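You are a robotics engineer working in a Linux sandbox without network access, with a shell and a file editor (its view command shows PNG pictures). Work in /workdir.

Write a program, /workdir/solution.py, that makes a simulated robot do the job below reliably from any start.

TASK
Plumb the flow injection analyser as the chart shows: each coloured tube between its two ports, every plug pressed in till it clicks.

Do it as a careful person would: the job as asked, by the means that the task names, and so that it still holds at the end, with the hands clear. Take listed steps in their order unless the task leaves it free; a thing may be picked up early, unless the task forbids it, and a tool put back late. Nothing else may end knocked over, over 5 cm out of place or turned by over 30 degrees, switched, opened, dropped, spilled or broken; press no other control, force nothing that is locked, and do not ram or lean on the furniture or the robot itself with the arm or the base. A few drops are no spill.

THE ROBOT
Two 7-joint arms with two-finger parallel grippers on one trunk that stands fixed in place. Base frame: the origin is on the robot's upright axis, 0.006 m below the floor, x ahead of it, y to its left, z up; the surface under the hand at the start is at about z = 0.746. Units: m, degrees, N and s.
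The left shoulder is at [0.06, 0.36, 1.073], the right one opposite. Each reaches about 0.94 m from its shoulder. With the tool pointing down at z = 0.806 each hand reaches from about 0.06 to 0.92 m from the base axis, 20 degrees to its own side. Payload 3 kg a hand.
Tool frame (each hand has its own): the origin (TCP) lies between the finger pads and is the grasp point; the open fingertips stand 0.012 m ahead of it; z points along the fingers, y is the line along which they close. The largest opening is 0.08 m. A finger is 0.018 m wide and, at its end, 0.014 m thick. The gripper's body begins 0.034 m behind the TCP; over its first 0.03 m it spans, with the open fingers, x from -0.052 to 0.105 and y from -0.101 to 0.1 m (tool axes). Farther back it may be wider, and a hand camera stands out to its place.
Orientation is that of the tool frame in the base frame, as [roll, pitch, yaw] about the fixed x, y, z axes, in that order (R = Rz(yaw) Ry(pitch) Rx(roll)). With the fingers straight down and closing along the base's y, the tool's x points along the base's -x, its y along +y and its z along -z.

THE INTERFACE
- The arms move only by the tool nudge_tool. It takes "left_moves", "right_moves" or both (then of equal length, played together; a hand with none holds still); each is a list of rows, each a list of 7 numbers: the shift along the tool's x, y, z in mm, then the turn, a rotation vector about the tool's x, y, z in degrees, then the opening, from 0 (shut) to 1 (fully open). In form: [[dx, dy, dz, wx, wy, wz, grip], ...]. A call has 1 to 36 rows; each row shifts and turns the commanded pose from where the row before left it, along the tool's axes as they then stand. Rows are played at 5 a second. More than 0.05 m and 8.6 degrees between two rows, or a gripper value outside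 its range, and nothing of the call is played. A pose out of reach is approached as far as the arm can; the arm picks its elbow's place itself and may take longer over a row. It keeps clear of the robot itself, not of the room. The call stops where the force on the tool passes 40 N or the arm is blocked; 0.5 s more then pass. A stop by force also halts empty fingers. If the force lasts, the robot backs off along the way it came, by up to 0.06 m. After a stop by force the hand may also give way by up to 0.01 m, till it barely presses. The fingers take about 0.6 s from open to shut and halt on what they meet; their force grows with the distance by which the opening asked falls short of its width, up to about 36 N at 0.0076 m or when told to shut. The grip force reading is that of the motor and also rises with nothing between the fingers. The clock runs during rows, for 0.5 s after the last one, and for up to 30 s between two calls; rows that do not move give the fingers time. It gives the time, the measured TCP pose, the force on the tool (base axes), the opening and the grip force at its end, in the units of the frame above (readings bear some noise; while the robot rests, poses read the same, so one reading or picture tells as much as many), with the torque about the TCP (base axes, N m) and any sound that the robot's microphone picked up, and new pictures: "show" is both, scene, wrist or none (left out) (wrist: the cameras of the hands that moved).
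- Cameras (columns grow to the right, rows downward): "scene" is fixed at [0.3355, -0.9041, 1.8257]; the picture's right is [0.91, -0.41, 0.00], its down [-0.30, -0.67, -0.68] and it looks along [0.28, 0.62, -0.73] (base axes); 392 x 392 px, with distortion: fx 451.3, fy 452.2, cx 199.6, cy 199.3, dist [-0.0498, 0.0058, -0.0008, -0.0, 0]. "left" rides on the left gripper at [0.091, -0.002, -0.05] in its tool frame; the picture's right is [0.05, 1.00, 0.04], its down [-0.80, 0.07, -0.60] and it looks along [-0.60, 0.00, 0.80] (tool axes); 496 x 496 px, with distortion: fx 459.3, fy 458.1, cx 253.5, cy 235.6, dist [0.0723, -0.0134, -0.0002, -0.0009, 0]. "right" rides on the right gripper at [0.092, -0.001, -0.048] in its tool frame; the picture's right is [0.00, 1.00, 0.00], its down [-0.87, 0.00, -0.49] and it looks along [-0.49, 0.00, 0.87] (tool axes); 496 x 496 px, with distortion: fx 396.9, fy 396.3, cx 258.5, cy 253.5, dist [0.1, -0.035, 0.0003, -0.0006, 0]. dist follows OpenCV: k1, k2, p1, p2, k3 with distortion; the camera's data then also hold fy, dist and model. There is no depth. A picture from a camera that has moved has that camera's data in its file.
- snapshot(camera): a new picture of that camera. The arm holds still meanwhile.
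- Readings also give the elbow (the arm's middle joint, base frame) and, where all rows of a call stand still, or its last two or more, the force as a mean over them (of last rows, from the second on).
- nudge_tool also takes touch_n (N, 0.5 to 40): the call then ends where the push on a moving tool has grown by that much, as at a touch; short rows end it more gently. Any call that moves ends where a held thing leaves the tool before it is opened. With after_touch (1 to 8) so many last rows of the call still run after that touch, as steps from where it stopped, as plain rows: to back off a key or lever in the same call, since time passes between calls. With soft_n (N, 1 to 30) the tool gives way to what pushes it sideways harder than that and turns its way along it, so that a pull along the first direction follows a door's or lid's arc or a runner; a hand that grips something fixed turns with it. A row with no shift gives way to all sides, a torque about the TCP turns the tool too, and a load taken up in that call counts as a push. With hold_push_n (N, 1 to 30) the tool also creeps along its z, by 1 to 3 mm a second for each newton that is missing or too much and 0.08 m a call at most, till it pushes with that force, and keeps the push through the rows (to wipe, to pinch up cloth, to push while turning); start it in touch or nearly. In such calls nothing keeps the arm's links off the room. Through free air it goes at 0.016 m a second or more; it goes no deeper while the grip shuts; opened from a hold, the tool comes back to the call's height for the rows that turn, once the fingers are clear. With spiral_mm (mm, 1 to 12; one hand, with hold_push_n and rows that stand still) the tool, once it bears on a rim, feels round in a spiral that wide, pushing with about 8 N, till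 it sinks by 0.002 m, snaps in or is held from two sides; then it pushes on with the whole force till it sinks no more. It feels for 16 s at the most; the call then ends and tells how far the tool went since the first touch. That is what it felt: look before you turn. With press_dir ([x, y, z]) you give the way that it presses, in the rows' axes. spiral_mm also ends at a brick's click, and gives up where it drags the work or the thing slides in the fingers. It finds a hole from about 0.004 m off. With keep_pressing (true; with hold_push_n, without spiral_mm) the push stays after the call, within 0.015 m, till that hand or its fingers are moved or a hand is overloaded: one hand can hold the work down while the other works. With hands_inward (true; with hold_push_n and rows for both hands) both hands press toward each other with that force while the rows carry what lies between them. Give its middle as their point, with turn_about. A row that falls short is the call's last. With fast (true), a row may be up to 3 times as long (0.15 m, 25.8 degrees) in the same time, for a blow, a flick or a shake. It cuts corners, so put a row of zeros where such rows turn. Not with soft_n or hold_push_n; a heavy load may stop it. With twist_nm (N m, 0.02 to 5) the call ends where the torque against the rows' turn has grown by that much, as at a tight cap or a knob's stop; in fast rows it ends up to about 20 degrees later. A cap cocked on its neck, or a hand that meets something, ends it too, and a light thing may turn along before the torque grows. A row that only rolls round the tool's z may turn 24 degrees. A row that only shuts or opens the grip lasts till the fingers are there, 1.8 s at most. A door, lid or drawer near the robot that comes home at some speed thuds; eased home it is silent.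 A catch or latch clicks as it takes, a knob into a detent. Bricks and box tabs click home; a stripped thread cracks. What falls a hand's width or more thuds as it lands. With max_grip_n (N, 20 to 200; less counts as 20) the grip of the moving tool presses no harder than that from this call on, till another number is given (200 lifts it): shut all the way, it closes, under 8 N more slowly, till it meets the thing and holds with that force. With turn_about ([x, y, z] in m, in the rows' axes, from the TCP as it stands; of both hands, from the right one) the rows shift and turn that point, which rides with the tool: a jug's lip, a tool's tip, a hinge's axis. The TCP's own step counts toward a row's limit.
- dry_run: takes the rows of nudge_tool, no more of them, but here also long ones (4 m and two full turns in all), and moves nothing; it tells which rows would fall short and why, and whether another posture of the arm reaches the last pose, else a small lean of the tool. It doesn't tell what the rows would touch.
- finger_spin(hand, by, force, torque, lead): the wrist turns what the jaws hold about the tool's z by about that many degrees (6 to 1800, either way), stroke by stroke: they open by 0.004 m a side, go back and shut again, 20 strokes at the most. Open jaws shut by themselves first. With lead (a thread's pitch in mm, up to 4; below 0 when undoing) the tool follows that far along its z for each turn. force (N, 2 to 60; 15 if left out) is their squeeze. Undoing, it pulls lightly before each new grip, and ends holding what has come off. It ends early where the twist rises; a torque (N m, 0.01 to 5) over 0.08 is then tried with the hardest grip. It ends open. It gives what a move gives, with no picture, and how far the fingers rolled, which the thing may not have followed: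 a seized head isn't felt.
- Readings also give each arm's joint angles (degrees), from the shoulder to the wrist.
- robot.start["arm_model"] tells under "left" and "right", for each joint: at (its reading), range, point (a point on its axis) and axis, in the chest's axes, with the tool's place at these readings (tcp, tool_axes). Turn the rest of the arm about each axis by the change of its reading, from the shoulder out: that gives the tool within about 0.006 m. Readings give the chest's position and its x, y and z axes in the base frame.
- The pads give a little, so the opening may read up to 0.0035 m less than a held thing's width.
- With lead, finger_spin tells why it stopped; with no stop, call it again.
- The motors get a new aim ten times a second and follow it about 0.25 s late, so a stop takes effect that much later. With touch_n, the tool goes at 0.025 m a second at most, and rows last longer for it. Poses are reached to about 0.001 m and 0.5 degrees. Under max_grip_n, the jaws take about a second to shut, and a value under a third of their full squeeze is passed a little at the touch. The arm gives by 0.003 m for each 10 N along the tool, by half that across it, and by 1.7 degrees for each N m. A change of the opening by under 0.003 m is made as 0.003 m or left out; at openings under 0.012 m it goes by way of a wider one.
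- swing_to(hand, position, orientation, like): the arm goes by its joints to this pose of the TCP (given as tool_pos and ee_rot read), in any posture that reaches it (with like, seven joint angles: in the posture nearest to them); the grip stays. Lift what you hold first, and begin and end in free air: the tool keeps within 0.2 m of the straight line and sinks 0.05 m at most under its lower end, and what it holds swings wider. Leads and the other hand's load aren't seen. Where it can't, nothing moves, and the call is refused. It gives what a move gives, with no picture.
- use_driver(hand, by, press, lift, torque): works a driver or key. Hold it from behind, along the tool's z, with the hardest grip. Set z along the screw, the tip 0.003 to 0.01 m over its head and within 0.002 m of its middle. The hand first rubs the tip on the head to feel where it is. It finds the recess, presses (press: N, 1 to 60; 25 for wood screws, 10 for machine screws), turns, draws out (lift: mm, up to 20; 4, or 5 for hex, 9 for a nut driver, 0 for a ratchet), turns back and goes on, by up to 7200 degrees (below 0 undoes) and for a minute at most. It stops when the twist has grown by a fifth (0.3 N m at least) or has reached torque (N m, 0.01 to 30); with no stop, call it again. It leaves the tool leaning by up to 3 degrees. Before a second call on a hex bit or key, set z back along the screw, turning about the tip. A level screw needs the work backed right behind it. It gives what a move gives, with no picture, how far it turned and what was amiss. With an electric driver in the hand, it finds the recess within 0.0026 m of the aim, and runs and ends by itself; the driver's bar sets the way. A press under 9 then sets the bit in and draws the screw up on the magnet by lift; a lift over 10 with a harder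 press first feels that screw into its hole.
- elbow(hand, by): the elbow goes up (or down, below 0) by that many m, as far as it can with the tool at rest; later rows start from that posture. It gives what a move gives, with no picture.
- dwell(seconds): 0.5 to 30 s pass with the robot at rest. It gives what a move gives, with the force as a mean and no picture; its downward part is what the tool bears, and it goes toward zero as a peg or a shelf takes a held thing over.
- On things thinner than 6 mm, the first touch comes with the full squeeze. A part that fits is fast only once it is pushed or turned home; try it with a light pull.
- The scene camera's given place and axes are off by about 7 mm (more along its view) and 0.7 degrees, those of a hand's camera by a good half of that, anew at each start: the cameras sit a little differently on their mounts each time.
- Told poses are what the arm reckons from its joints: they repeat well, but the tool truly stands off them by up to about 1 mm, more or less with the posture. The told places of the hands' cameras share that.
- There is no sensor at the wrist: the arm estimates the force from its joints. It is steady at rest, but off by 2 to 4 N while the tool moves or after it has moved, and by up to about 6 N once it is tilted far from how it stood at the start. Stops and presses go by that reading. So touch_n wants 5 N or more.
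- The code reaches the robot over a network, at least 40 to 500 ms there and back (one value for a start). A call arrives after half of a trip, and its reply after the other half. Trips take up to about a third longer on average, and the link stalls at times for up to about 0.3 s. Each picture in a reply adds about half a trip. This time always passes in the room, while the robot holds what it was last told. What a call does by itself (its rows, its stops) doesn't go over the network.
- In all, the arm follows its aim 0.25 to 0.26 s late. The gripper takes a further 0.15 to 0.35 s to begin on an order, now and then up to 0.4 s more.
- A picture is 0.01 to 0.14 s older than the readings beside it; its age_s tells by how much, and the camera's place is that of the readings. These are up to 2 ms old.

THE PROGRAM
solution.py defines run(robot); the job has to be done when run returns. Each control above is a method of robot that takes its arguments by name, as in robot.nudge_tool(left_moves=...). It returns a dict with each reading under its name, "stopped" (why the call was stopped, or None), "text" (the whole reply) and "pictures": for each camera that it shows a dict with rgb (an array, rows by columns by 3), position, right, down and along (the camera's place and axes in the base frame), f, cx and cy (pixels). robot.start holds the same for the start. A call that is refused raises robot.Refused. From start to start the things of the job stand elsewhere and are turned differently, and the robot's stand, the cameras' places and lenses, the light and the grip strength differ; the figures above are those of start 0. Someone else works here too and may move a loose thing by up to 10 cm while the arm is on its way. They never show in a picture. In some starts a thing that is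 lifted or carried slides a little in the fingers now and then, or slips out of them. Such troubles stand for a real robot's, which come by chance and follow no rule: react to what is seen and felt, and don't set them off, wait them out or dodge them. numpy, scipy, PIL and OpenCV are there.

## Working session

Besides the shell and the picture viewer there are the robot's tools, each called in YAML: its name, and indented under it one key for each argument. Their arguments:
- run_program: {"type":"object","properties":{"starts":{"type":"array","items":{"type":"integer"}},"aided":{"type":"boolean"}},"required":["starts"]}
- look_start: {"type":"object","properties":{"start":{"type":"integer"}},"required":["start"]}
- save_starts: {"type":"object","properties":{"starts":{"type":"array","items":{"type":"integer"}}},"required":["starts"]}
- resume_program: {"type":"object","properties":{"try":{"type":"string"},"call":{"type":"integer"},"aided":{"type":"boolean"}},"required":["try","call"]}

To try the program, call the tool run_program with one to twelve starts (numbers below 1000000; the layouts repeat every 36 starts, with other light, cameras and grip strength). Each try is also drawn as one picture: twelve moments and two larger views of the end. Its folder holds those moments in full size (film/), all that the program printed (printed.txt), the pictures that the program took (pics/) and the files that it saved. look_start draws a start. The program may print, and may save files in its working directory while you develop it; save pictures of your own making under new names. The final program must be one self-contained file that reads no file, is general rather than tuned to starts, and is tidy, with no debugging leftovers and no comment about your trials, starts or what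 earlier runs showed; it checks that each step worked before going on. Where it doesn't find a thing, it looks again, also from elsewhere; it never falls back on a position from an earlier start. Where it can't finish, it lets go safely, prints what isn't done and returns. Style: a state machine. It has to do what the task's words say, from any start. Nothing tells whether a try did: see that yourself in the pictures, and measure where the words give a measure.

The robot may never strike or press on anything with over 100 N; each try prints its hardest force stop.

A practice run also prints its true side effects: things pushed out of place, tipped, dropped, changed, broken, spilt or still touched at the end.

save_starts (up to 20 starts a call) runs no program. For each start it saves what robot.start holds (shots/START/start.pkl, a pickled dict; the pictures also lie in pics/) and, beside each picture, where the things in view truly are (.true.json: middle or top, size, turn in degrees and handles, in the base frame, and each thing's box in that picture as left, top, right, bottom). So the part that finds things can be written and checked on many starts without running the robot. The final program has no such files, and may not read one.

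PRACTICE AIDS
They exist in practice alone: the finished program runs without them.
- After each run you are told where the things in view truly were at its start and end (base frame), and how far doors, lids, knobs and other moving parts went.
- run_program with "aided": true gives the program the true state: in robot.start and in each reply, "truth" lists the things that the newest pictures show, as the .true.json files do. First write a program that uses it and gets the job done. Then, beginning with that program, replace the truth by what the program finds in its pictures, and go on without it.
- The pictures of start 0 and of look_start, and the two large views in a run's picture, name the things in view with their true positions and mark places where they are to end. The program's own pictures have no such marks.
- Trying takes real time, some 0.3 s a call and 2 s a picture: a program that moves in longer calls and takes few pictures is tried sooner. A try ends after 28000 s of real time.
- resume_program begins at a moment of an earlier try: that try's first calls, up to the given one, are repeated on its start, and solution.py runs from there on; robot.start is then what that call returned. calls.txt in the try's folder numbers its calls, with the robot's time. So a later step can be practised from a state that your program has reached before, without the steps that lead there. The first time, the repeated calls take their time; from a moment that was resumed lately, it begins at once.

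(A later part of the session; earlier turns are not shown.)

run_program:
  starts: [15]
  aided: true

```text
start 15: the program ran to its end; ended at 207 s after 94 calls; force stops 0; side effects: none; picture: runs/010_start15/film.png
truly, at the start (base frame, m): blue tube middle [0.84, -0.225, 0.734]; blue luer plug middle [0.902, -0.19, 0.738], turned -80.0 degrees; blue luer plug middle [0.91, -0.237, 0.738], turned -80.0 degrees; yellow tube middle [0.487, -0.26, 0.734]; yellow luer plug middle [0.557, -0.245, 0.738], turned -98.0 degrees; yellow luer plug middle [0.55, -0.293, 0.738], turned -98.0 degrees; red tube middle [0.686, 0.222, 0.734]; red luer plug middle [0.74, 0.269, 0.738], turned -69.0 degrees; red luer plug middle [0.757, 0.224, 0.738], turned -69.0 degrees; green tube middle [0.552, 0.236, 0.734]; green luer plug middle [0.623, 0.228, 0.738], turned -116.0 degrees; green luer plug middle [0.602, 0.185, 0.738], turned -116.0 degrees; orange tube middle [0.553, -0.392, 0.734]; orange luer plug middle [0.623, -0.379, 0.738], turned -99.0 degrees; orange luer plug middle [0.615, -0.426, 0.738], turned -99.0 degrees; purple tube middle [0.773, 0.352, 0.734]
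truly, at the end (base frame, m): blue tube middle [0.661, 0.107, 0.825]; blue luer plug middle [0.657, 0.113, 0.783], turned 46.0 degrees; blue luer plug middle [0.66, 0.048, 0.783], turned -178.0 degrees; yellow tube middle [0.487, -0.26, 0.734]; yellow luer plug middle [0.557, -0.245, 0.738], turned -98.0 degrees; yellow luer plug middle [0.55, -0.293, 0.738], turned -98.0 degrees; red tube middle [0.686, 0.222, 0.734]; red luer plug middle [0.74, 0.269, 0.738], turned -69.0 degrees; red luer plug middle [0.757, 0.224, 0.738], turned -69.0 degrees; green tube middle [0.552, 0.236, 0.734]; green luer plug middle [0.623, 0.228, 0.738], turned -116.0 degrees; green luer plug middle [0.602, 0.185, 0.738], turned -116.0 degrees; orange tube middle [0.553, -0.392, 0.734]; orange luer plug middle [0.623, -0.379, 0.738], turned -99.0 degrees; orange luer plug middle [0.615, -0.426, 0.738], turned -99.0 degrees; purple tube middle [0.773, 0.352, 0.734]
```

```bash
cd /workdir && ls && wc -l src/*.py && cat src/a_base.py src/b_panel.py
```

```text
build.py
mont.py
off.py
pics
runs
see.py
shots
solution.py
src
start0
t_kin.py
t_lying.py
t_panel.py
t_plan.py
t_v.py
tab.py
v
vl.py
  167 src/a_base.py
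  123 src/b_panel.py
   88 src/c_colour.py
  170 src/d_plug.py
   13 src/e1.py
   22 src/e2.py
   23 src/e3.py
   24 src/e4.py
   36 src/e5.py
   27 src/e6.py
   71 src/e_kin.py
   88 src/f_body.py
  183 src/g_rig.py
  106 src/h_plan.py
  474 src/i_job.py
   66 src/xlib.py
   78 src/z_debug.py
 1759 total
"""Plumbs the flow injection analyser as its chart shows.

The plugs lie flat and the ports face up, so the two hands work together. The
helper takes a plug by its front and offers it; the fitter takes it from behind,
in line with its fingers, and presses it home. A state machine (class Job) picks
each step from what the hands hold and from what is seated, so that a slip or a
miss only leads back to an earlier state.

Lengths are in metres and angles in degrees.
"""
import functools
import itertools
from collections import namedtuple

import cv2
import numpy as np
from scipy import ndimage
from scipy.optimize import least_squares, linear_sum_assignment
from scipy.spatial import cKDTree
from scipy.spatial.distance import cdist
from scipy.spatial.transform import Rotation

# ---------------------------------------------------------------- geometry

EX, EY, UP = np.eye(3)
HANDS = ("left", "right")
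SIDE = {"left": 1.0, "right": -1.0}
OTHER = {"left": "right", "right": "left"}


def unit(v):
    v = np.asarray(v, float)
    return v / np.maximum(np.linalg.norm(v, axis=-1, keepdims=True), 1e-12)


def norm(v):
    return np.linalg.norm(v, axis=-1)


def turn(axis, degrees):
    return Rotation.from_rotvec(unit(axis) * np.radians(degrees)).as_matrix()


def heading(degrees):
    return np.array([np.cos(np.radians(degrees)), np.sin(np.radians(degrees)), 0.0])


def bearing(v):
    return float(np.degrees(np.arctan2(v[1], v[0])))


def wrap(degrees):
    return (degrees + 180.0) % 360.0 - 180.0


def angle_between(a, b):
    return float(np.degrees(np.arccos(np.clip(unit(a) @ unit(b), -1.0, 1.0))))


def frame(z, x):
    """Axes with this z, and with x as near to the given one as can be."""
    z = unit(z)
    x = unit(x - z * (x @ z))
    return np.column_stack([x, np.cross(z, x), z])


def fingers_down(yaw, tilt=0.0):
    """Tool axes whose camera faces along `yaw`; `tilt` swings the fingers that way."""
    return turn(UP, yaw) @ np.diag([-1.0, 1.0, -1.0]) @ turn(EY, -tilt)


class Pose(namedtuple("Pose", "p R")):
    """A place p with axes R (as columns)."""

    def out(self, points):
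        return np.asarray(points) @ self.R.T + self.p

    def into(self, points):
        return (np.asarray(points) - self.p) @ self.R

    def shifted(self, by):
        return Pose(self.p + by, self.R)

    def backed(self, by):
        return Pose(self.p - self.R[:, 2] * by, self.R)

    def at_height(self, z):
        return Pose(np.array([self.p[0], self.p[1], z]), self.R)

    def turned(self, axis, degrees):
        """Turned about one of its own axes."""
        return Pose(self.p, self.R @ turn(axis, degrees))

    def then(self, local):
        return Pose(self.out(local.p), self.R @ local.R)

    def inverse(self):
        return Pose(-self.p @ self.R, self.R.T)

    def step_to(self, other):
        """The shift in mm and the turn that lead to the other pose, in this one's axes."""
        spin = Rotation.from_matrix(self.R.T @ other.R).as_rotvec(degrees=True)
        return np.concatenate([1000 * self.into(other.p), spin])


# ---------------------------------------------------------------- cameras


class View:
    """A picture with its camera model; `fix` corrects the camera's mount; `bodies` are the arms then."""

    def __init__(self, picture, hand, fix, bodies=()):
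        self.rgb = np.ascontiguousarray(picture["rgb"])
        self.hand, self.bodies = hand, bodies
        self.focal = np.array([picture["f"], picture.get("fy", picture["f"])], float)
        self.middle = np.array([picture["cx"], picture["cy"]], float)
        self.dist = np.array(picture.get("dist", np.zeros(5)), float)
        axes = np.column_stack([picture["right"], picture["down"], picture["along"]])
        self.told = Pose(np.array(picture["position"], float), Rotation.from_matrix(axes).as_matrix())
        self.correct(fix)

    def correct(self, fix):
        self.eye = Pose(self.told.out(fix[:3]), self.told.R @ Rotation.from_rotvec(fix[3:]).as_matrix())

    def project(self, points):
        local = self.eye.into(points)
        depth = np.maximum(local[..., 2], 1e-4)
        x, y = local[..., 0] / depth, local[..., 1] / depth
        k1, k2, p1, p2 = self.dist[:4]
        r2 = np.minimum(x * x + y * y, 1.5)
        gain = 1.0 + k1 * r2 + k2 * r2 * r2
        xc, yc = np.clip(x, -1.0, 1.0), np.clip(y, -1.0, 1.0)
        u = x * gain + 2 * p1 * xc * yc + p2 * (r2 + 2 * xc * xc)
        v = y * gain + p1 * (r2 + 2 * yc * yc) + 2 * p2 * xc * yc
        return np.stack([u, v], -1) * self.focal + self.middle

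    def shows(self, points, margin=2.0):
        uv = self.project(points)
        size = np.array(self.rgb.shape[1::-1])
        return np.all((uv > margin) & (uv < size - 1 - margin), -1)

    def rays(self, pixels):
        flat = ((np.asarray(pixels, float) - self.middle) / self.focal).reshape(-1, 1, 2)
        flat = cv2.undistortPoints(flat, np.eye(3), self.dist).reshape(-1, 2)
        return unit(np.column_stack([flat, np.ones(len(flat))]) @ self.eye.R.T)

    def onto(self, pixels, z):
        """Where these pixels' rays meet the level plane at height z."""
        rays = self.rays(pixels)
        return self.eye.p + rays * ((z - self.eye.p[2]) / np.minimum(rays[:, 2:], -1e-3))

    def sample(self, points, image=None):
        """The image's values at a 2-D array of points in space."""
        uv = np.clip(self.project(points), -10, 2000).astype(np.float32)
        image = self.rgb.astype(np.float32) if image is None else image
        return cv2.remap(image, uv[..., 0], uv[..., 1], cv2.INTER_LINEAR, borderMode=cv2.BORDER_REPLICATE)


def level_grid(x_range, y_range, z, step):
    x, y = np.meshgrid(np.arange(*x_range, step), np.arange(*y_range, step), indexing="ij")
    return np.stack([x, y, np.full_like(x, z)], -1)


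def peaks(score, floor, size):
    return np.argwhere((score == ndimage.maximum_filter(score, size)) & (score > floor))


# ---------------------------------------------------------------- the analyser

# Ports as (column, row): PUMP is column 0, and row 0 is at the back.
PORTS = [(c, r) for c in range(5) for r in range(3) if (c, r) != (3, 2)]
PORT_PITCH = np.array([0.05, 0.07])
RING_RADIUS, BORE_RADIUS = 0.0082, 0.0023
TABLE_GUESS = 0.74
PANEL_HALF, PANEL_HEIGHT = np.array([0.085, 0.18]), 0.046


class Panel:
    """The analyser's top. Its frame sits on the middle port, x to the back, y to PUMP."""

    def __init__(self, values):
        self.values = np.array(values, float)
        self.yaw = float(values[3])
        self.pose = Pose(self.values[:3], turn(UP, self.yaw))
        self.pitch = self.values[4:6]
        self.scale = float(self.pitch[1] / PORT_PITCH[1])
        self.z = float(values[2])
        self.table = self.z - PANEL_HEIGHT * self.scale

    def port(self, port):
        return self.pose.out([(1 - port[1]) * self.pitch[0], (2 - port[0]) * self.pitch[1], 0.0])

    def covers(self, points):
        return np.all(np.abs(self.pose.into(points)[..., :2]) < PANEL_HALF * self.scale, axis=-1)


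def ring_match(view, grid, step):
    """How much each point of a level grid looks like the middle of a port."""
    half = int(round(0.0112 / step))
    radius = np.hypot(*np.mgrid[-half:half + 1, -half:half + 1]) * step
    ring = 0.25 * np.tanh((radius - RING_RADIUS) / 0.0009) + 0.2 * np.tanh((radius - BORE_RADIUS) / 0.0009)
    grey = np.pad(view.sample(grid).mean(-1), half, mode="edge")
    return cv2.matchTemplate(grey, ring.astype(np.float32), cv2.TM_CCOEFF_NORMED)


def fit_pattern(marks, pitch, slack):
    """Lays the pattern of ports over these marks in a level plane; None if it doesn't fit."""
    if len(marks) < len(PORTS) - 1:
        return None
    tree = cKDTree(marks)
    cells = np.array([[1 - r, 2 - c, 0] for c, r in PORTS]) * [*pitch, 0]
    best, best_score = None, len(PORTS) - 2.0
    for a, b in itertools.permutations(marks, 2):
        yaw = wrap(bearing(b - a) - 90.0)
        scale = norm(b - a) / (3 * pitch[1])
        if not 0.8 < scale < 1.12 or abs(yaw) > 80:
            continue
        turned = cells @ turn(UP, yaw).T * scale
        origins = a - turned
        scores = np.clip(1 - (tree.query(origins[:, None] + turned)[0] / slack) ** 2, 0, 1).sum(1)
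        if scores.max() > best_score:
            best, best_score = Panel([*origins[scores.argmax()], yaw, *pitch * scale]), scores.max()
    return best


def find_panel(views, z):
    """The analyser's top, from the rings that show at about this height; or None."""
    grid = level_grid((0.35, 0.95), (-0.45, 0.5), z, 0.001)
    rings = []
    for view in views:
        score = ring_match(view, grid, 0.001) * view.shows(grid, 8)
        rings += [grid[i, j] for i, j in peaks(score, 0.68, 15)]
    return fit_pattern(rings, PORT_PITCH, 0.012)


def sight_port(view, place, reach=0.012, floor=0.75):
    """The middle of the ring that shows near this place, or None."""
    step = 0.0004
    if not view.shows(place + 0.011 * np.array([EX, -EX, EY, -EY])).all():
        return None
    span = (-reach - 0.012, reach + 0.012)
    grid = place + level_grid(span, span, 0.0, step)
    score = ring_match(view, grid, step)
    i, j = np.unravel_index(np.argmax(score * (norm(grid - place) < reach)), score.shape)
    if score[i, j] < floor or score[i, j] < score[i - 1:i + 2, j - 1:j + 2].max(initial=2.0 * (i * j == 0)):
        return None
    shift = [(a - c) / (2 * min(a - 2 * b + c, -1e-9)) for a, b, c in (score[i - 1:i + 2, j], score[i, j - 1:j + 2])]
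    return grid[i, j] + step * np.array([*shift, 0.0])


def anchor(view, panel, ports):
    """Shifts a view so that those of these ports that it shows lie where they belong."""
    seen = [(panel.port(port), sight_port(view, panel.port(port), 0.004, 0.85)) for port in ports]
    shifts = [place - sighted for place, sighted in seen if sighted is not None]
    if shifts:
        view.eye = view.eye.shifted(shifts[0])
    return shifts[0] if shifts else None


def calibrate(views, panel):
    """Solves for the panel and both cameras' mounts together from all sighted ports.

    Gives the panel, the mounts' corrections and the mean miss in pixels.
    """
    sightings = []
    for view in views:
        seen = {port: sight_port(view, panel.port(port), 0.018) for port in PORTS}
        seen = {port: view.project(place) for port, place in seen.items() if place is not None}
        if seen:
            sightings.append((view, list(seen), np.array(list(seen.values()))))
    spread = np.tile([0.003, 0.003, 0.008, 0.006, 0.006, 0.006], 2)

    def unpack(x):
        return Panel(x[:6]), dict(zip(HANDS, (x[6:18] * spread).reshape(2, 6)))

    def misses(x):
        guess, fixes = unpack(x)
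        out = []
        for (view, ports, pixels), slack in zip(sightings, x[18:].reshape(-1, 3)):
            view.correct(fixes[view.hand])
            places = np.array([guess.port(port) for port in ports]) + slack * 0.0003
            out.append((view.project(places) - pixels).ravel())
        return np.concatenate(out)

    start = np.concatenate([panel.values, np.zeros(12 + 3 * len(sightings))])
    x = least_squares(lambda x: np.concatenate([misses(x) / 0.15, x[6:]]), start,
                      loss="soft_l1", f_scale=2.5, x_scale="jac", max_nfev=40).x
    return (*unpack(x), float(np.abs(misses(x)).mean()))
```

```bash
cd /workdir && cat src/c_colour.py src/d_plug.py
```

```text
# ---------------------------------------------------------------- colours and the chart

# Hue, how far the hue may stray, and saturation, under white light.
TINTS = {
    "red": (1, 12, 0.7),
    "orange": (21, 12, 0.78),
    "yellow": (45, 13, 0.8),
    "green": (139, 40, 0.6),
    "blue": (228, 20, 0.68),
    "purple": (263, 22, 0.58),
}
COLOURS = (*TINTS, "black")


def chroma(rgb):
    """Colour without brightness, as a complex number: mixes of two colours lie on a line."""
    return rgb @ np.exp(2j * np.pi * np.arange(3) / 3) / (rgb.sum(-1) + 0.03)


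class Palette:
    """How one camera shows the tubes' colours; learnt from the panel and the table."""

    def __init__(self, views, panel):
        top = panel.pose.out(level_grid((-0.07, 0.07), (-0.15, 0.15), 0.0, 0.003))
        table = level_grid((0.3, 0.85), (-0.55, 0.55), panel.table, 0.01)
        white, ground = (np.concatenate([view.sample(grid)[view.shows(grid)] for view in views])
                         for grid in (top, table))
        self.white = np.percentile(white, 60, axis=0)
        self.ground = chroma(np.median(ground[ground.mean(1) < 0.75 * self.white.mean()], 0) / self.white)

    def likeness(self, rgb, colour, level):
        """0 to 1 for each pixel; black is judged against the brightness `level`."""
        rgb = np.asarray(rgb, np.float32)
        away = chroma(rgb / self.white) - self.ground
        if colour == "black":
            dark = np.clip((0.88 - rgb.mean(-1) / level) / 0.35, 0, 1)
            return (dark * np.clip((0.16 - np.abs(away)) / 0.05, 0, 1)).astype(np.float32)
        hue, stray, saturation = TINTS[colour]
        pure = cv2.cvtColor(np.float32([[[hue, saturation, 0.7]]]), cv2.COLOR_HSV2RGB)[0, 0]
        share = away / (chroma(pure) - self.ground)
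        same_hue = 1 / (1 + (np.degrees(np.angle(share)) / stray) ** 6)
        return (np.clip((np.abs(share) - 0.15) / 0.5, 0, 1) * same_hue).astype(np.float32)


CHART_PITCH = np.array([0.066, 0.08])
CHART_HALF = np.array([0.16, 0.217, 0.004])
CHART_SLOPE, CHART_MIDDLE = 60.0, 0.137


def chart_pose(middle, yaw):
    """The chart's frame: like the panel's, but raised by the chart's slope."""
    return Pose(np.array(middle, float), turn(UP, yaw) @ turn(EY, -CHART_SLOPE))


def read_chart(view, palette, panel):
    """Gives each colour's two ports and the chart's pose and half size; None if this view won't do."""
    step = 0.002
    plane = chart_pose([0.97, 0.0, panel.table + CHART_MIDDLE], 0.0)
    grid = level_grid((-0.2, 0.2), (-0.45, 0.45), 0.0, step)
    shade = view.sample(plane.out(grid)).min(-1)
    disc = np.tanh((np.hypot(*np.mgrid[-9:10, -9:10]) * step - 0.0115) / step).astype(np.float32)
    score = cv2.matchTemplate(np.pad(shade, 9, mode="edge"), disc, cv2.TM_CCOEFF_NORMED)
    dots = np.array([grid[i, j] for i, j in peaks(score * view.shows(plane.out(grid), 5), 0.6, 15)])
    pattern = fit_pattern(dots, CHART_PITCH, 0.03)
    if pattern is None:
        return None
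    miss, index = cKDTree(dots).query([pattern.port(port) for port in PORTS])
    dots = plane.out(dots[index])
    around = level_grid((-0.003, 0.004), (-0.003, 0.004), 0.0, 0.003).reshape(-1, 3) @ plane.R.T
    inks = view.sample(dots[:, None] + around).mean(1) / palette.white
    hue, saturation, value = cv2.cvtColor(np.float32([inks]), cv2.COLOR_RGB2HSV)[0].T
    unlike = [np.abs(wrap(hue - tint[0])) + 90 * (saturation * value < 0.15) for tint in TINTS.values()]
    unlike = np.repeat([*unlike, 200 * saturation * value], 2, axis=0)
    slots, chosen = linear_sum_assignment(unlike)
    if miss.max() > 0.025 or unlike[slots, chosen].max() > 25:
        return None
    links = {colour: (PORTS[chosen[2 * i]], PORTS[chosen[2 * i + 1]]) for i, colour in enumerate(COLOURS)}
    pattern = Panel([0, 0, 0, 0, *CHART_PITCH])
    printed = np.array([pattern.port(port) for port in PORTS])

    def standing(x):
        return chart_pose([x[0], x[1], panel.table + CHART_MIDDLE * x[3]], x[2])

    x = least_squares(lambda x: (view.project(standing(x).out(printed * x[3])) - view.project(dots)).ravel(),
                      [*plane.p[:2], 0.0, 1.0]).x
    return links, standing(x), CHART_HALF * x[3]


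# ---------------------------------------------------------------- plugs

# A plug's frame sits in the middle of its body, with z toward the tip.
BODY_RADIUS, BODY_HALF = 0.00675, 0.011
TIP_RADIUS, TIP_LENGTH = 0.0021, 0.009
TUBE_LENGTH = 0.21

Fit = namedtuple("Fit", "plug score scores")
SURE = 0.42  # the score from which a fit is believed
LYING = (0.0005, 0.003, 0.003, 3, 12)
WORK_AREA = np.array([(0.2, -0.75), (0.97, 0.75)])


def outline_marks():
    """Marks on a plug's outline: place along it, radius, angle round it, and which end (0: a side)."""
    tip = BODY_HALF + TIP_LENGTH
    marks = [(t, BODY_RADIUS, a, 0) for t in np.linspace(-0.85, 0.85, 8) * BODY_HALF for a in (0, 180)]
    marks += [(end * (BODY_HALF - 0.0001), BODY_RADIUS - 0.0002, a, end)
              for end in (-1, 1) for a in (20, 36, 50, 63, 117, 130, 144, 160)]
    marks += [(tip - t, TIP_RADIUS, a, 0) for t in (0.0015, 0.003, 0.006) for a in (0, 180)]
    marks += [(tip - 0.0002, TIP_RADIUS - 0.0004, a, 1) for a in (35, 70, 90, 110, 145)]
    return np.array(marks).T


MARKS = outline_marks()
ON_TIP = MARKS[1] <= TIP_RADIUS


class Witness:
    """Judges by one view how well a plug of one colour fits at given poses."""

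    def __init__(self, view, palette, colour, scale):
        self.view, self.scale, self.black = view, scale, colour == "black"
        rgb = cv2.GaussianBlur(view.rgb.astype(np.float32), (0, 0), 0.7)
        like = palette.likeness(rgb, colour, np.median(rgb))
        self.image = np.dstack([like, np.log(rgb.mean(-1) + 12.0)])

    def outline(self, middles, axes):
        """For each pose, the marks' places and their outward directions across the line of sight."""
        along, radius, angle, end = MARKS[:, :, None]
        axes = axes[:, None]
        cores = middles[:, None] + axes * along * self.scale
        sight = unit(cores - self.view.eye.p)
        facing = (sight * axes).sum(-1, keepdims=True)
        side, away, ahead = unit(np.cross(axes, sight)), unit(sight - facing * axes), unit(axes - facing * sight)
        cos, sin = np.cos(np.radians(angle)), np.sin(np.radians(angle)) * end
        places = cores + radius * self.scale * (cos * side - sin * np.sign(facing) * away)
        return places, unit(cos * (np.abs(facing) + 0.05) * side + sin * ahead)

    def weights(self, middle, axis):
        """Which marks can be judged: those in the picture and not behind a hand."""
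        places, outward = (part[0] for part in self.outline(middle[None], axis[None]))
        eye = self.view.eye.p
        seen = self.view.shows(places, 3.0)
        for body in self.view.bodies:
            seen &= ~body.hides(eye, places - 0.001 * outward)
            if self.black:
                seen &= ON_TIP | ~body.hides(eye, eye + 1.5 * (places + 0.001 * outward - eye), PADS)
        return seen.astype(float)

    def judge(self, middles, axes, blur):
        """For each pose and mark, how much the picture changes across the outline as it should."""
        places, outward = self.outline(middles, axes)
        blur = max(blur, 1.3 * norm(middles[0] - self.view.eye.p) / self.view.focal[0])
        step = outward * np.where(ON_TIP, min(blur, 0.0016), blur)[:, None]
        inner, outer = (self.view.sample(places + way * step, self.image) for way in (-1, 1))
        contrast = outer[..., 1] - inner[..., 1]
        body = inner[..., 0] - outer[..., 0]
        if self.black:
            body = np.tanh(contrast / 0.45) * (0.4 + 0.6 * inner[..., 0])
        tip = (1 - inner[..., 0]) * np.maximum(np.tanh(np.abs(contrast) / 0.35), outer[..., 0])
        return np.where(ON_TIP, tip, body)


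def fit_plug(witnesses, guess, spread, seeds=1):
    """The plug's pose that suits the views best, searched round a guess.

    `spread` tells how unsure the guess is: along its x, y and z, and in its lean toward x and y.
    Where the views disagree a little, as the arms do, the first one is trusted.
    """
    rng = np.random.default_rng(0)
    spread = np.array([*spread[:3], *np.radians(spread[3:]), 0.0007])
    grain = np.array([1, 1, 1, 1 / BODY_HALF, 1 / BODY_HALF, 1]) / spread
    sights = [guess.p - witness.view.eye.p for witness in witnesses]
    slacks = unit(np.cross(sights[0], sights))

    def poses(u):
        by = np.atleast_2d(u) * spread
        return guess.out(by[:, :3]), unit(np.column_stack([by[:, 3:5], np.ones(len(by))])) @ guess.R.T, by[:, 5:]

    def judge(u, about, blur):
        (middle,), (axis,), _ = poses(about)
        middles, axes, loose = poses(u)
        weights = [witness.weights(middle, axis) for witness in witnesses]
        sums = np.array([witness.judge(middles + loose * slack, axes, blur) @ weight
                         for witness, slack, weight in zip(witnesses, slacks, weights)])
        counts = np.sum(weights, axis=1)
        doubt = (0.004 * u * u + np.maximum(np.abs(u) - 3.5, 0) ** 2).sum(-1)
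        return sums.sum(0) / max(counts.sum(), 15.0) - doubt, sums / np.maximum(counts, 10.0)[:, None]

    def refine(mean):
        cover = np.diag(np.minimum(0.003 * grain, 1.0) ** 2)
        for blur in np.geomspace(0.003, 0.0001, 16):
            u = rng.multivariate_normal(mean, cover, 160)
            best = u[np.argsort(judge(u, mean, blur)[0])[-20:]]
            cover = 0.3 * cover + 0.8 * (best - mean).T @ (best - mean) / len(best)
            mean = best.mean(0)
        (score,), scores = judge(mean, mean, 0.0008)
        (middle,), (axis,), _ = poses(mean)
        return Fit(Pose(middle, frame(axis, guess.R[:, 0])), float(score), scores[:, 0])

    starts = [np.zeros(6)]
    if seeds > 1:
        u = rng.normal(size=(1500 * seeds, 6)) * [1, 1, 1, 0.6, 0.6, 0]
        u = u[np.argsort(-judge(u, starts[0], 0.004)[0])]
        while len(starts) < seeds and len(u):
            starts.append(u[0])
            u = u[norm((u - u[0]) / grain) > 0.01]
    return max(map(refine, starts), key=lambda fit: fit.score)


def find_lying(witness, panel, screens):
    """The plugs of the witness's colour that lie on the table or on the panel, the surest first."""
    view, scale = witness.view, witness.scale
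    size = BODY_RADIUS * view.focal[0] / (view.eye.p[2] - panel.table)
    like = witness.image[..., 0]
    blobs = cv2.GaussianBlur(like, (0, 0), 0.7 * size) - cv2.GaussianBlur(like, (0, 0), 2.2 * size)
    spots = peaks(blobs, 0.18, int(2 * size) | 1)
    if not len(spots):
        return []
    low, high = (view.onto(spots[:, ::-1], z + BODY_RADIUS * scale) for z in (panel.table, panel.z))
    places = np.where(panel.covers(high)[:, None], high, low)
    usable = np.all((places[:, :2] > WORK_AREA[0]) & (places[:, :2] < WORK_AREA[1]), axis=1)
    for body in (*view.bodies, *screens):
        usable &= ~body.hides(view.eye.p, places)
    shifts = level_grid((-0.006, 0.007), (-0.006, 0.007), 0.0, 0.003).reshape(-1, 3)
    shifts, axes = map(np.array, zip(*itertools.product(shifts, map(heading, range(0, 180, 15)))))
    guesses = []
    for place in places[usable]:
        scores = witness.judge(place + shifts, axes, 0.003)[:, ~ON_TIP].mean(1)
        guesses.append((scores.max(), place + shifts[scores.argmax()], axes[scores.argmax()]))
    found = []
    for _, place, axis in sorted(guesses, key=lambda guess: -guess[0])[:5]:
        fit = max((fit_plug([witness], Pose(place, frame(way * axis, UP)), LYING) for way in (1, -1)),
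                  key=lambda fit: fit.score)
        tube = len(trace_tube(witness, fit.plug, 0.1))
        if fit.score > SURE and tube > 1 and all(norm(fit.plug.p - known.plug.p) > 0.01 for known in found):
            found.append(fit._replace(score=fit.score + 0.015 * tube))
    return sorted(found, key=lambda fit: -fit.score)[:2]


def trace_tube(witness, plug, length):
    """Poses along the lying tube from this plug on, 5 mm apart, as far as it shows."""
    place, way = plug.backed(BODY_HALF + 0.006).p, bearing(-plug.R[:, 2])
    lowest = plug.p[2] - BODY_RADIUS + 0.0018
    ahead = np.array([0.003, 0.006, 0.009, 0.012])[:, None]
    poses = []
    while 0.005 * len(poses) < length:
        ways = way + np.arange(-36, 37, 3)
        lines = place + ahead * np.array([heading(way) for way in ways])[:, None]
        seen = witness.view.sample(lines, witness.image)[..., 0].mean(1)
        seen -= seen.min()
        if seen.max() < 0.15 or not witness.view.shows(lines).all():
            break
        way = np.average(ways, weights=seen ** 4)
        place = place + 0.005 * heading(way) - UP * min(0.0007, place[2] - lowest)
        poses.append(Pose(place, frame(-heading(way), UP)))
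    return poses
```

```bash
cd /workdir && cat src/e_kin.py src/f_body.py src/g_rig.py
```

```text
# ---------------------------------------------------------------- arms


class Chain:
    """One arm's kinematics, to foresee which poses it reaches and how it stands there."""

    def __init__(self, model, chest, side):
        self.side = side
        self.home = np.radians(model["at"])
        self.low, self.high = np.radians(model["range"]).T
        self.points = chest.out(model["point"])
        self.axes = unit(np.array(model["axis"]) @ chest.R.T)
        self.cross = np.array([np.cross(np.eye(3), axis) for axis in self.axes])
        self.tool = Pose(chest.out(model["tcp"]), frame(*np.array(model["tool_axes"])[::-2] @ chest.R.T))

    def forward(self, joints):
        """The tool's pose, and a point and the direction of each joint's axis."""
        by = (joints - self.home)[:, None, None]
        turns = np.eye(3) + np.sin(by) * self.cross + (1 - np.cos(by)) * self.cross @ self.cross
        R, shift = np.eye(3), np.zeros(3)
        points, axes = np.empty((7, 3)), np.empty((7, 3))
        for i in range(7):
            points[i], axes[i] = R @ self.points[i] + shift, R @ self.axes[i]
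            R = R @ turns[i]
            shift = points[i] - R @ self.points[i]
        return Pose(R @ self.tool.p + shift, R @ self.tool.R), points, axes

    def solve(self, pose, joints):
        """Joints for this pose, starting from the given ones; None if it is out of reach."""
        for done in range(20):
            tool, points, axes = self.forward(joints)
            spin = pose.R @ tool.R.T
            miss = np.concatenate([pose.p - tool.p, 0.15 * (spin - spin.T)[[2, 0, 1], [1, 2, 0]]])
            if done and norm(miss) < 0.001:
                return joints if np.trace(spin) > 2 else None
            J = np.vstack([np.cross(axes, tool.p - points).T, 0.3 * axes.T])
            inverse = J.T @ np.linalg.inv(J @ J.T + 1e-4 * np.eye(6))
            drift = 0.5 * (np.clip(joints, self.low + 0.15, self.high - 0.15) - joints)
            drift[2] += 0.3 * (np.radians(8) - joints[2])
            step = inverse @ miss + (drift - inverse @ J @ drift) * (done < 1)
            joints = np.clip(joints + step / max(1.0, np.abs(step).max() / 0.4), self.low, self.high)
        return None

    def reach(self, pose):
        """The joints with which the arm gets from its first posture to this pose, or None."""
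        joints = self.home
        for part in (0.25, 0.5, 0.7, 0.9, 1.0):
            if joints is not None:
                joints = self.solve(self.between(self.tool, pose, part), joints)
        return joints

    def ease(self, joints):
        """Degrees left to the nearest limit; a stretched or swung elbow and a straight wrist count too."""
        room = np.degrees(np.minimum(joints - self.low, self.high - joints)).min()
        swing, elbow, wrist = np.degrees(joints[[2, 3, 5]])
        return float(min(room, 60.0 - abs(swing), elbow - 36.0, max(wrist, 0.0) + 6.0))

    def yaw(self, pose):
        """The yaw that is left once the tool is swung upright, within the wrist's range."""
        z = pose.R[:, 2]
        upright = turn(np.cross(z, -UP), angle_between(z, -UP)) @ pose.R
        middle = bearing(pose.backed(0.15).p - self.points[0]) - self.side * 45.0
        return middle + wrap(bearing(-upright[:, 0]) - middle)

    def between(self, a, b, part):
        """A pose on the way from a to b; the wrist goes round the way that it can."""
        z = unit(a.R[:, 2] + (b.R[:, 2] - a.R[:, 2]) * part)
        yaw = self.yaw(a) * (1 - part) + self.yaw(b) * part
        return Pose(a.p + (b.p - a.p) * part, turn(np.cross(-UP, z), angle_between(z, -UP)) @ fingers_down(yaw))


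# ---------------------------------------------------------------- solids


def box_edges(low, high, step=0.009):
    """Points along the twelve edges of a box."""
    points = []
    for axis in range(3):
        count = int((high[axis] - low[axis]) / step) + 2
        lines = [np.linspace(low[i], high[i], count if i == axis else 2) for i in range(3)]
        points += itertools.product(*lines)
    return np.array(points)


class Body:
    """A solid made of boxes (low and high corners in its own frame) and of balls (place, radius)."""

    def __init__(self, pose, boxes=(), balls=(), edges=()):
        self.pose = pose
        self.boxes = np.array(boxes, float).reshape(-1, 2, 3)
        self.balls = np.array(balls, float).reshape(-1, 4)
        edges = pose.out(np.reshape(edges, (-1, 3)))
        self.hull = np.vstack([np.column_stack([edges, np.zeros(len(edges))]), self.balls])

    @classmethod
    def block(cls, pose, low, high):
        return cls(pose, [(low, high)], edges=box_edges(low, high, 0.015))

    def clearance(self, balls):
        """How far the nearest of these balls stays from this body."""
        gaps = cdist(balls[:, :3], self.balls[:, :3]) - self.balls[:, 3]
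        local = self.pose.into(balls[:, :3])[:, None]
        beyond = np.maximum(self.boxes[:, 0] - local, local - self.boxes[:, 1])
        gaps = np.hstack([gaps, norm(np.maximum(beyond, 0)) + np.minimum(beyond.max(-1), 0)])
        return float((gaps - balls[:, 3:]).min(initial=1.0))

    def gap(self, other):
        return min(self.clearance(other.hull), other.clearance(self.hull))

    def lowest(self):
        return float((self.hull[:, 2] - self.hull[:, 3]).min())

    def hides(self, eye, points, which=slice(None)):
        """Whether one of the boxes lies between the eye and each point."""
        eye = self.pose.into(eye)
        rays = (self.pose.into(points) - eye)[:, None, None]
        hits = (self.boxes[which] - eye) / np.where(np.abs(rays) < 1e-9, 1e-9, rays)
        enters, leaves = hits.min(2).max(-1), hits.max(2).min(-1)
        return np.any((enters < leaves) & (enters > 0.1) & (enters < 1.0), axis=1)


PADS = slice(0, 2)
FULL_OPENING, FINGERTIP = 0.08, 0.012


@functools.lru_cache(None)
def hand_shape(opening_mm, fingers=True):
    """The hand's boxes in the tool frame, and points along their edges."""
    pad = opening_mm / 2 + 0.6
    boxes = np.array([
        [(-9, pad, -9), (9, pad + 14, 12)], [(-9, -pad - 14, -9), (9, -pad, 12)],
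        [(-10, pad + 4, -19), (10, pad + 21, -9)], [(-10, -pad - 21, -19), (10, -pad - 4, -9)],
        [(-10, pad + 4, -34), (10, pad + 26, -19)], [(-10, -pad - 26, -34), (10, -pad - 4, -19)],
        [(-24, -105, -100), (24, 105, -34)],  # palm
        [(-55, -19, -90), (-24, 19, -47)],  # cable box
        [(70, -23, -92), (113, 23, -45)],  # camera
        [(20, -9, -103), (80, 9, -64)],  # its bracket
        [(-32, -100, -162), (32, 100, -113)],  # grip on the wrist
    ])[0 if fingers else 6:] / 1000
    return boxes, np.vstack([box_edges(*box) for box in boxes])


def arm_body(chain, joints, tool, opening, fingers=True):
    """The hand at this pose, with its wrist and arm as strings of balls."""
    _, at, axes = chain.forward(joints)
    aside = -axes[5]
    strings = [
        (tool.backed(0.125).p, tool.backed(0.24).p, 0.05, 5),
        (at[6], at[5], 0.064, 3),
        (at[5], at[5] + 0.075 * aside, 0.064, 3),
        (at[5] + 0.085 * aside, at[5] + 0.5 * (at[3] - at[5]) + 0.03 * aside, 0.055, 5),
        (at[5] + 0.5 * (at[3] - at[5]), at[3], 0.085, 4),
        (at[3], at[0], 0.12, 4),
    ]
    balls = [(*place, radius) for a, b, radius, count in strings for place in np.linspace(a, b, count)]
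    boxes, edges = hand_shape(round(1000 * opening), fingers)
    return Body(tool, boxes, balls, edges)


# ---------------------------------------------------------------- the robot


class Setback(Exception):
    """A step did not go as planned; the state machine takes stock and goes on."""


FAST, SLOW, CREEP = 0.04, 0.008, 0.001  # metres a row
SHUT, AJAR, WIDE = 0.0, 0.021, 0.03  # openings round a plug
TURN_A_ROW, ROWS_A_CALL = 8.2, 36


class Rig:
    """The robot's readings and moves. Every move is first checked against the room and the other arm."""

    def __init__(self, robot):
        self.robot = robot
        self.reply = start = robot.start
        chest = Pose(np.array(start["chest position"]), np.array(start["chest axes"]).T)
        self.chains = {hand: Chain(start["arm_model"][hand], chest, SIDE[hand]) for hand in HANDS}
        self.fixes = {hand: np.zeros(6) for hand in HANDS}
        self.mounts = {hand: self.pose(hand).inverse().then(View(start["pictures"][hand], hand, np.zeros(6)).eye)
                       for hand in HANDS}
        self.asked = {hand: min(self.width(hand), FULL_OPENING) for hand in HANDS}
        self.floor, self.room = TABLE_GUESS, {}
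        self.clicks = 0

    def call(self, control, **arguments):
        try:
            self.reply = getattr(self.robot, control)(**arguments)
        except self.robot.Refused as refusal:
            raise Setback(f"refused: {refusal}") from refusal
        sounds = [line for line in self.reply["text"].splitlines() if line.startswith("heard")]
        self.clicks += any("snap" in line or "click" in line for line in sounds)
        return self.reply["stopped"]

    def pose(self, hand):
        axes = Rotation.from_euler("xyz", self.reply[f"{hand}_ee_rot"], degrees=True).as_matrix()
        return Pose(np.array(self.reply[f"{hand}_tool_pos"], float), axes)

    def joints(self, hand):
        return np.radians(self.reply[f"{hand}_joint angles"])

    def width(self, hand):
        return float(self.reply[f"{hand}_width"])

    def force(self, hand):
        return np.array(self.reply[f"{hand}_ft_force"], float)

    def body(self, hand):
        return arm_body(self.chains[hand], self.joints(hand), self.pose(hand), self.width(hand))

    def look(self, hand):
        picture = self.robot.snapshot(camera=hand)["pictures"][hand]
        return View(picture, hand, self.fixes[hand], [self.body(each) for each in HANDS])

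    def aimed(self, hand, target, yaw, lean, distance):
        """The tool's pose from which its camera looks at the target, leaning this far from plumb."""
        mount = self.mounts[hand]
        R = fingers_down(yaw, lean - angle_between(mount.R[:, 2], UP))
        return Pose(np.asarray(target) - R @ (mount.p + distance * mount.R[:, 2]), R)

    def play(self, steps, **options):
        """Sends each hand's steps as rows; gives why they were stopped, if they were."""
        moves = {f"{hand}_moves": [[*map(float, step), self.asked[hand] / FULL_OPENING] for step in rows]
                 for hand, rows in steps.items()}
        for first in range(0, max(map(len, moves.values())), ROWS_A_CALL):
            part = {name: rows[first:first + ROWS_A_CALL] for name, rows in moves.items()}
            stopped = self.call("nudge_tool", **part, **options)
            if stopped:
                return stopped
        return None

    def jaws(self, hand, opening):
        self.asked[hand] = opening
        self.play({hand: [np.zeros(6)]})

    def shift(self, hand, by, pace, **options):
        """A short, straight and unchecked move, for work in contact."""
        count = max(1, int(np.ceil(norm(by) / pace)))
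        pose = self.pose(hand)
        return self.play({hand: [pose.step_to(pose.shifted(by / count))] * count}, **options)

    def paths(self, legs, pace):
        """Each moving hand's pose at every row, through the goals of these legs."""
        stops = {hand: [self.pose(hand)] for leg in legs for hand in leg}
        ends = [0.0]
        for leg in legs:
            rows = 0.01
            for hand, poses in stops.items():
                poses.append(leg.get(hand, poses[-1]))
                way = [self.chains[hand].between(*poses[-2:], part) for part in np.linspace(0, 1, 9)]
                turning = 8 * max(norm(a.step_to(b)[3:]) for a, b in zip(way, way[1:]))
                rows = max(rows, norm(way[-1].p - way[0].p) / pace, turning / TURN_A_ROW)
            ends.append(ends[-1] + rows)
        # Speeding up over four rows, one period of a hanging tube, leaves it without swing.
        speed = np.convolve(np.ones(int(np.ceil(ends[-1]))), np.ones(4 if pace > SLOW else 1))
        progress = np.interp(np.cumsum(speed) / speed.sum() * ends[-1], ends, range(len(ends)))
        leg_of = np.minimum(progress.astype(int), len(legs) - 1)
        return {hand: [poses[0]] + [self.chains[hand].between(*poses[leg:leg + 2], done - leg)
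                                    for leg, done in zip(leg_of, progress)]
                for hand, poses in stops.items()}

    def gaps(self, bodies, moving):
        """The gaps between the arms, and from the moving ones to the table and each thing in the room."""
        gaps = [bodies["left"].gap(bodies["right"])] if len(bodies) == 2 else []
        for hand in moving:
            gaps.append(bodies[hand].lowest() - self.floor + 0.004)
            gaps += [bodies[hand].gap(thing) for thing in self.room.values()]
        return np.array(gaps)

    def is_clear(self, paths, margin):
        """Whether the paths are in reach and keep this margin, or as much of it as their ends do."""
        joints = {hand: self.joints(hand) for hand in paths}
        bodies = {hand: self.body(hand) for hand in HANDS}
        gaps = []
        for poses in zip(*paths.values()):
            for hand, pose in zip(paths, poses):
                joints[hand] = self.chains[hand].solve(pose, joints[hand])
                if joints[hand] is None:
                    return False
                opening = max(self.width(hand), self.asked[hand])
                bodies[hand] = arm_body(self.chains[hand], joints[hand], pose, opening)
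            gaps.append(self.gaps(bodies, paths))
        least = np.minimum(np.clip(gaps[-1], 0.0, margin), gaps[0]) - 0.0015
        return bool(np.all(np.array(gaps) >= least))

    def go(self, *routes, pace=FAST, **options):
        """Takes the first clear one of these routes; a route is a list of goals for one hand or both."""
        for legs in routes:
            paths = self.paths(legs, pace)
            if self.is_clear(paths, pace / 2):
                break
        else:
            raise Setback("no clear way")
        steps = {hand: [a.step_to(b) for a, b in zip(path, path[1:])] for hand, path in paths.items()}
        stopped = self.play(steps, **options)
        if stopped:
            raise Setback(stopped)
        if any(norm(self.pose(hand).p - path[-1].p) > 0.015 for hand, path in paths.items()):
            raise Setback("an arm fell short")

    def move(self, hand, pose, pace=SLOW, **options):
        self.go([{hand: pose}], pace=pace, **options)

    def travel(self, goals, height=0.0):
        """Takes hands that no tube ties together to their goals, at least this high on the way."""
        def route(detour):
            ends = ({hand: self.pose(hand) for hand in goals}, goals)
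            return [{hand: pose.at_height(max(pose.p[2], height)).shifted(np.multiply(detour, [1, SIDE[hand], 1]))
                     for hand, pose in poses.items()} for poses in ends] + [goals]

        detours = [(0, 0, 0), (0, 0.06, 0.03), (0, 0, 0.08), (-0.06, 0.12, 0.06), (-0.12, 0, 0.05),
                   (0.08, 0.05, 0.1), (0, 0.22, 0.1)]
        self.go(*map(route, detours))

    def strain(self, poses, opening=AJAR, fingers=True):
        """How awkward it is to hold one hand or both at these poses; infinite if it can't be done."""
        cost, bodies = 0.0, {}
        for hand, pose in poses.items():
            chain = self.chains[hand]
            joints = chain.reach(pose)
            if joints is None or chain.ease(joints) < 5:
                return np.inf
            cost += (max(0.0, 24 - chain.ease(joints)) / 10) ** 2
            bodies[hand] = arm_body(chain, joints, pose, opening, fingers)
        gaps = self.gaps(bodies, poses)
        if gaps.min() < 0.003:
            return np.inf
        gaps[0] -= 0.008 * (len(poses) == 2)
        return cost + float(np.sum((np.maximum(0.011 - gaps, 0) / 0.008) ** 2))


def cheapest(options, strain):
    """The (cost, option) with the least sum of its own cost and its strain; (inf, None) if none works."""
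    best = (np.inf, None)
    for cost, option in sorted(options, key=lambda pair: pair[0]):
        if cost >= best[0] - 0.2:
            break
        best = min(best, (cost + strain(option), option), key=lambda pair: pair[0])
    return best
```

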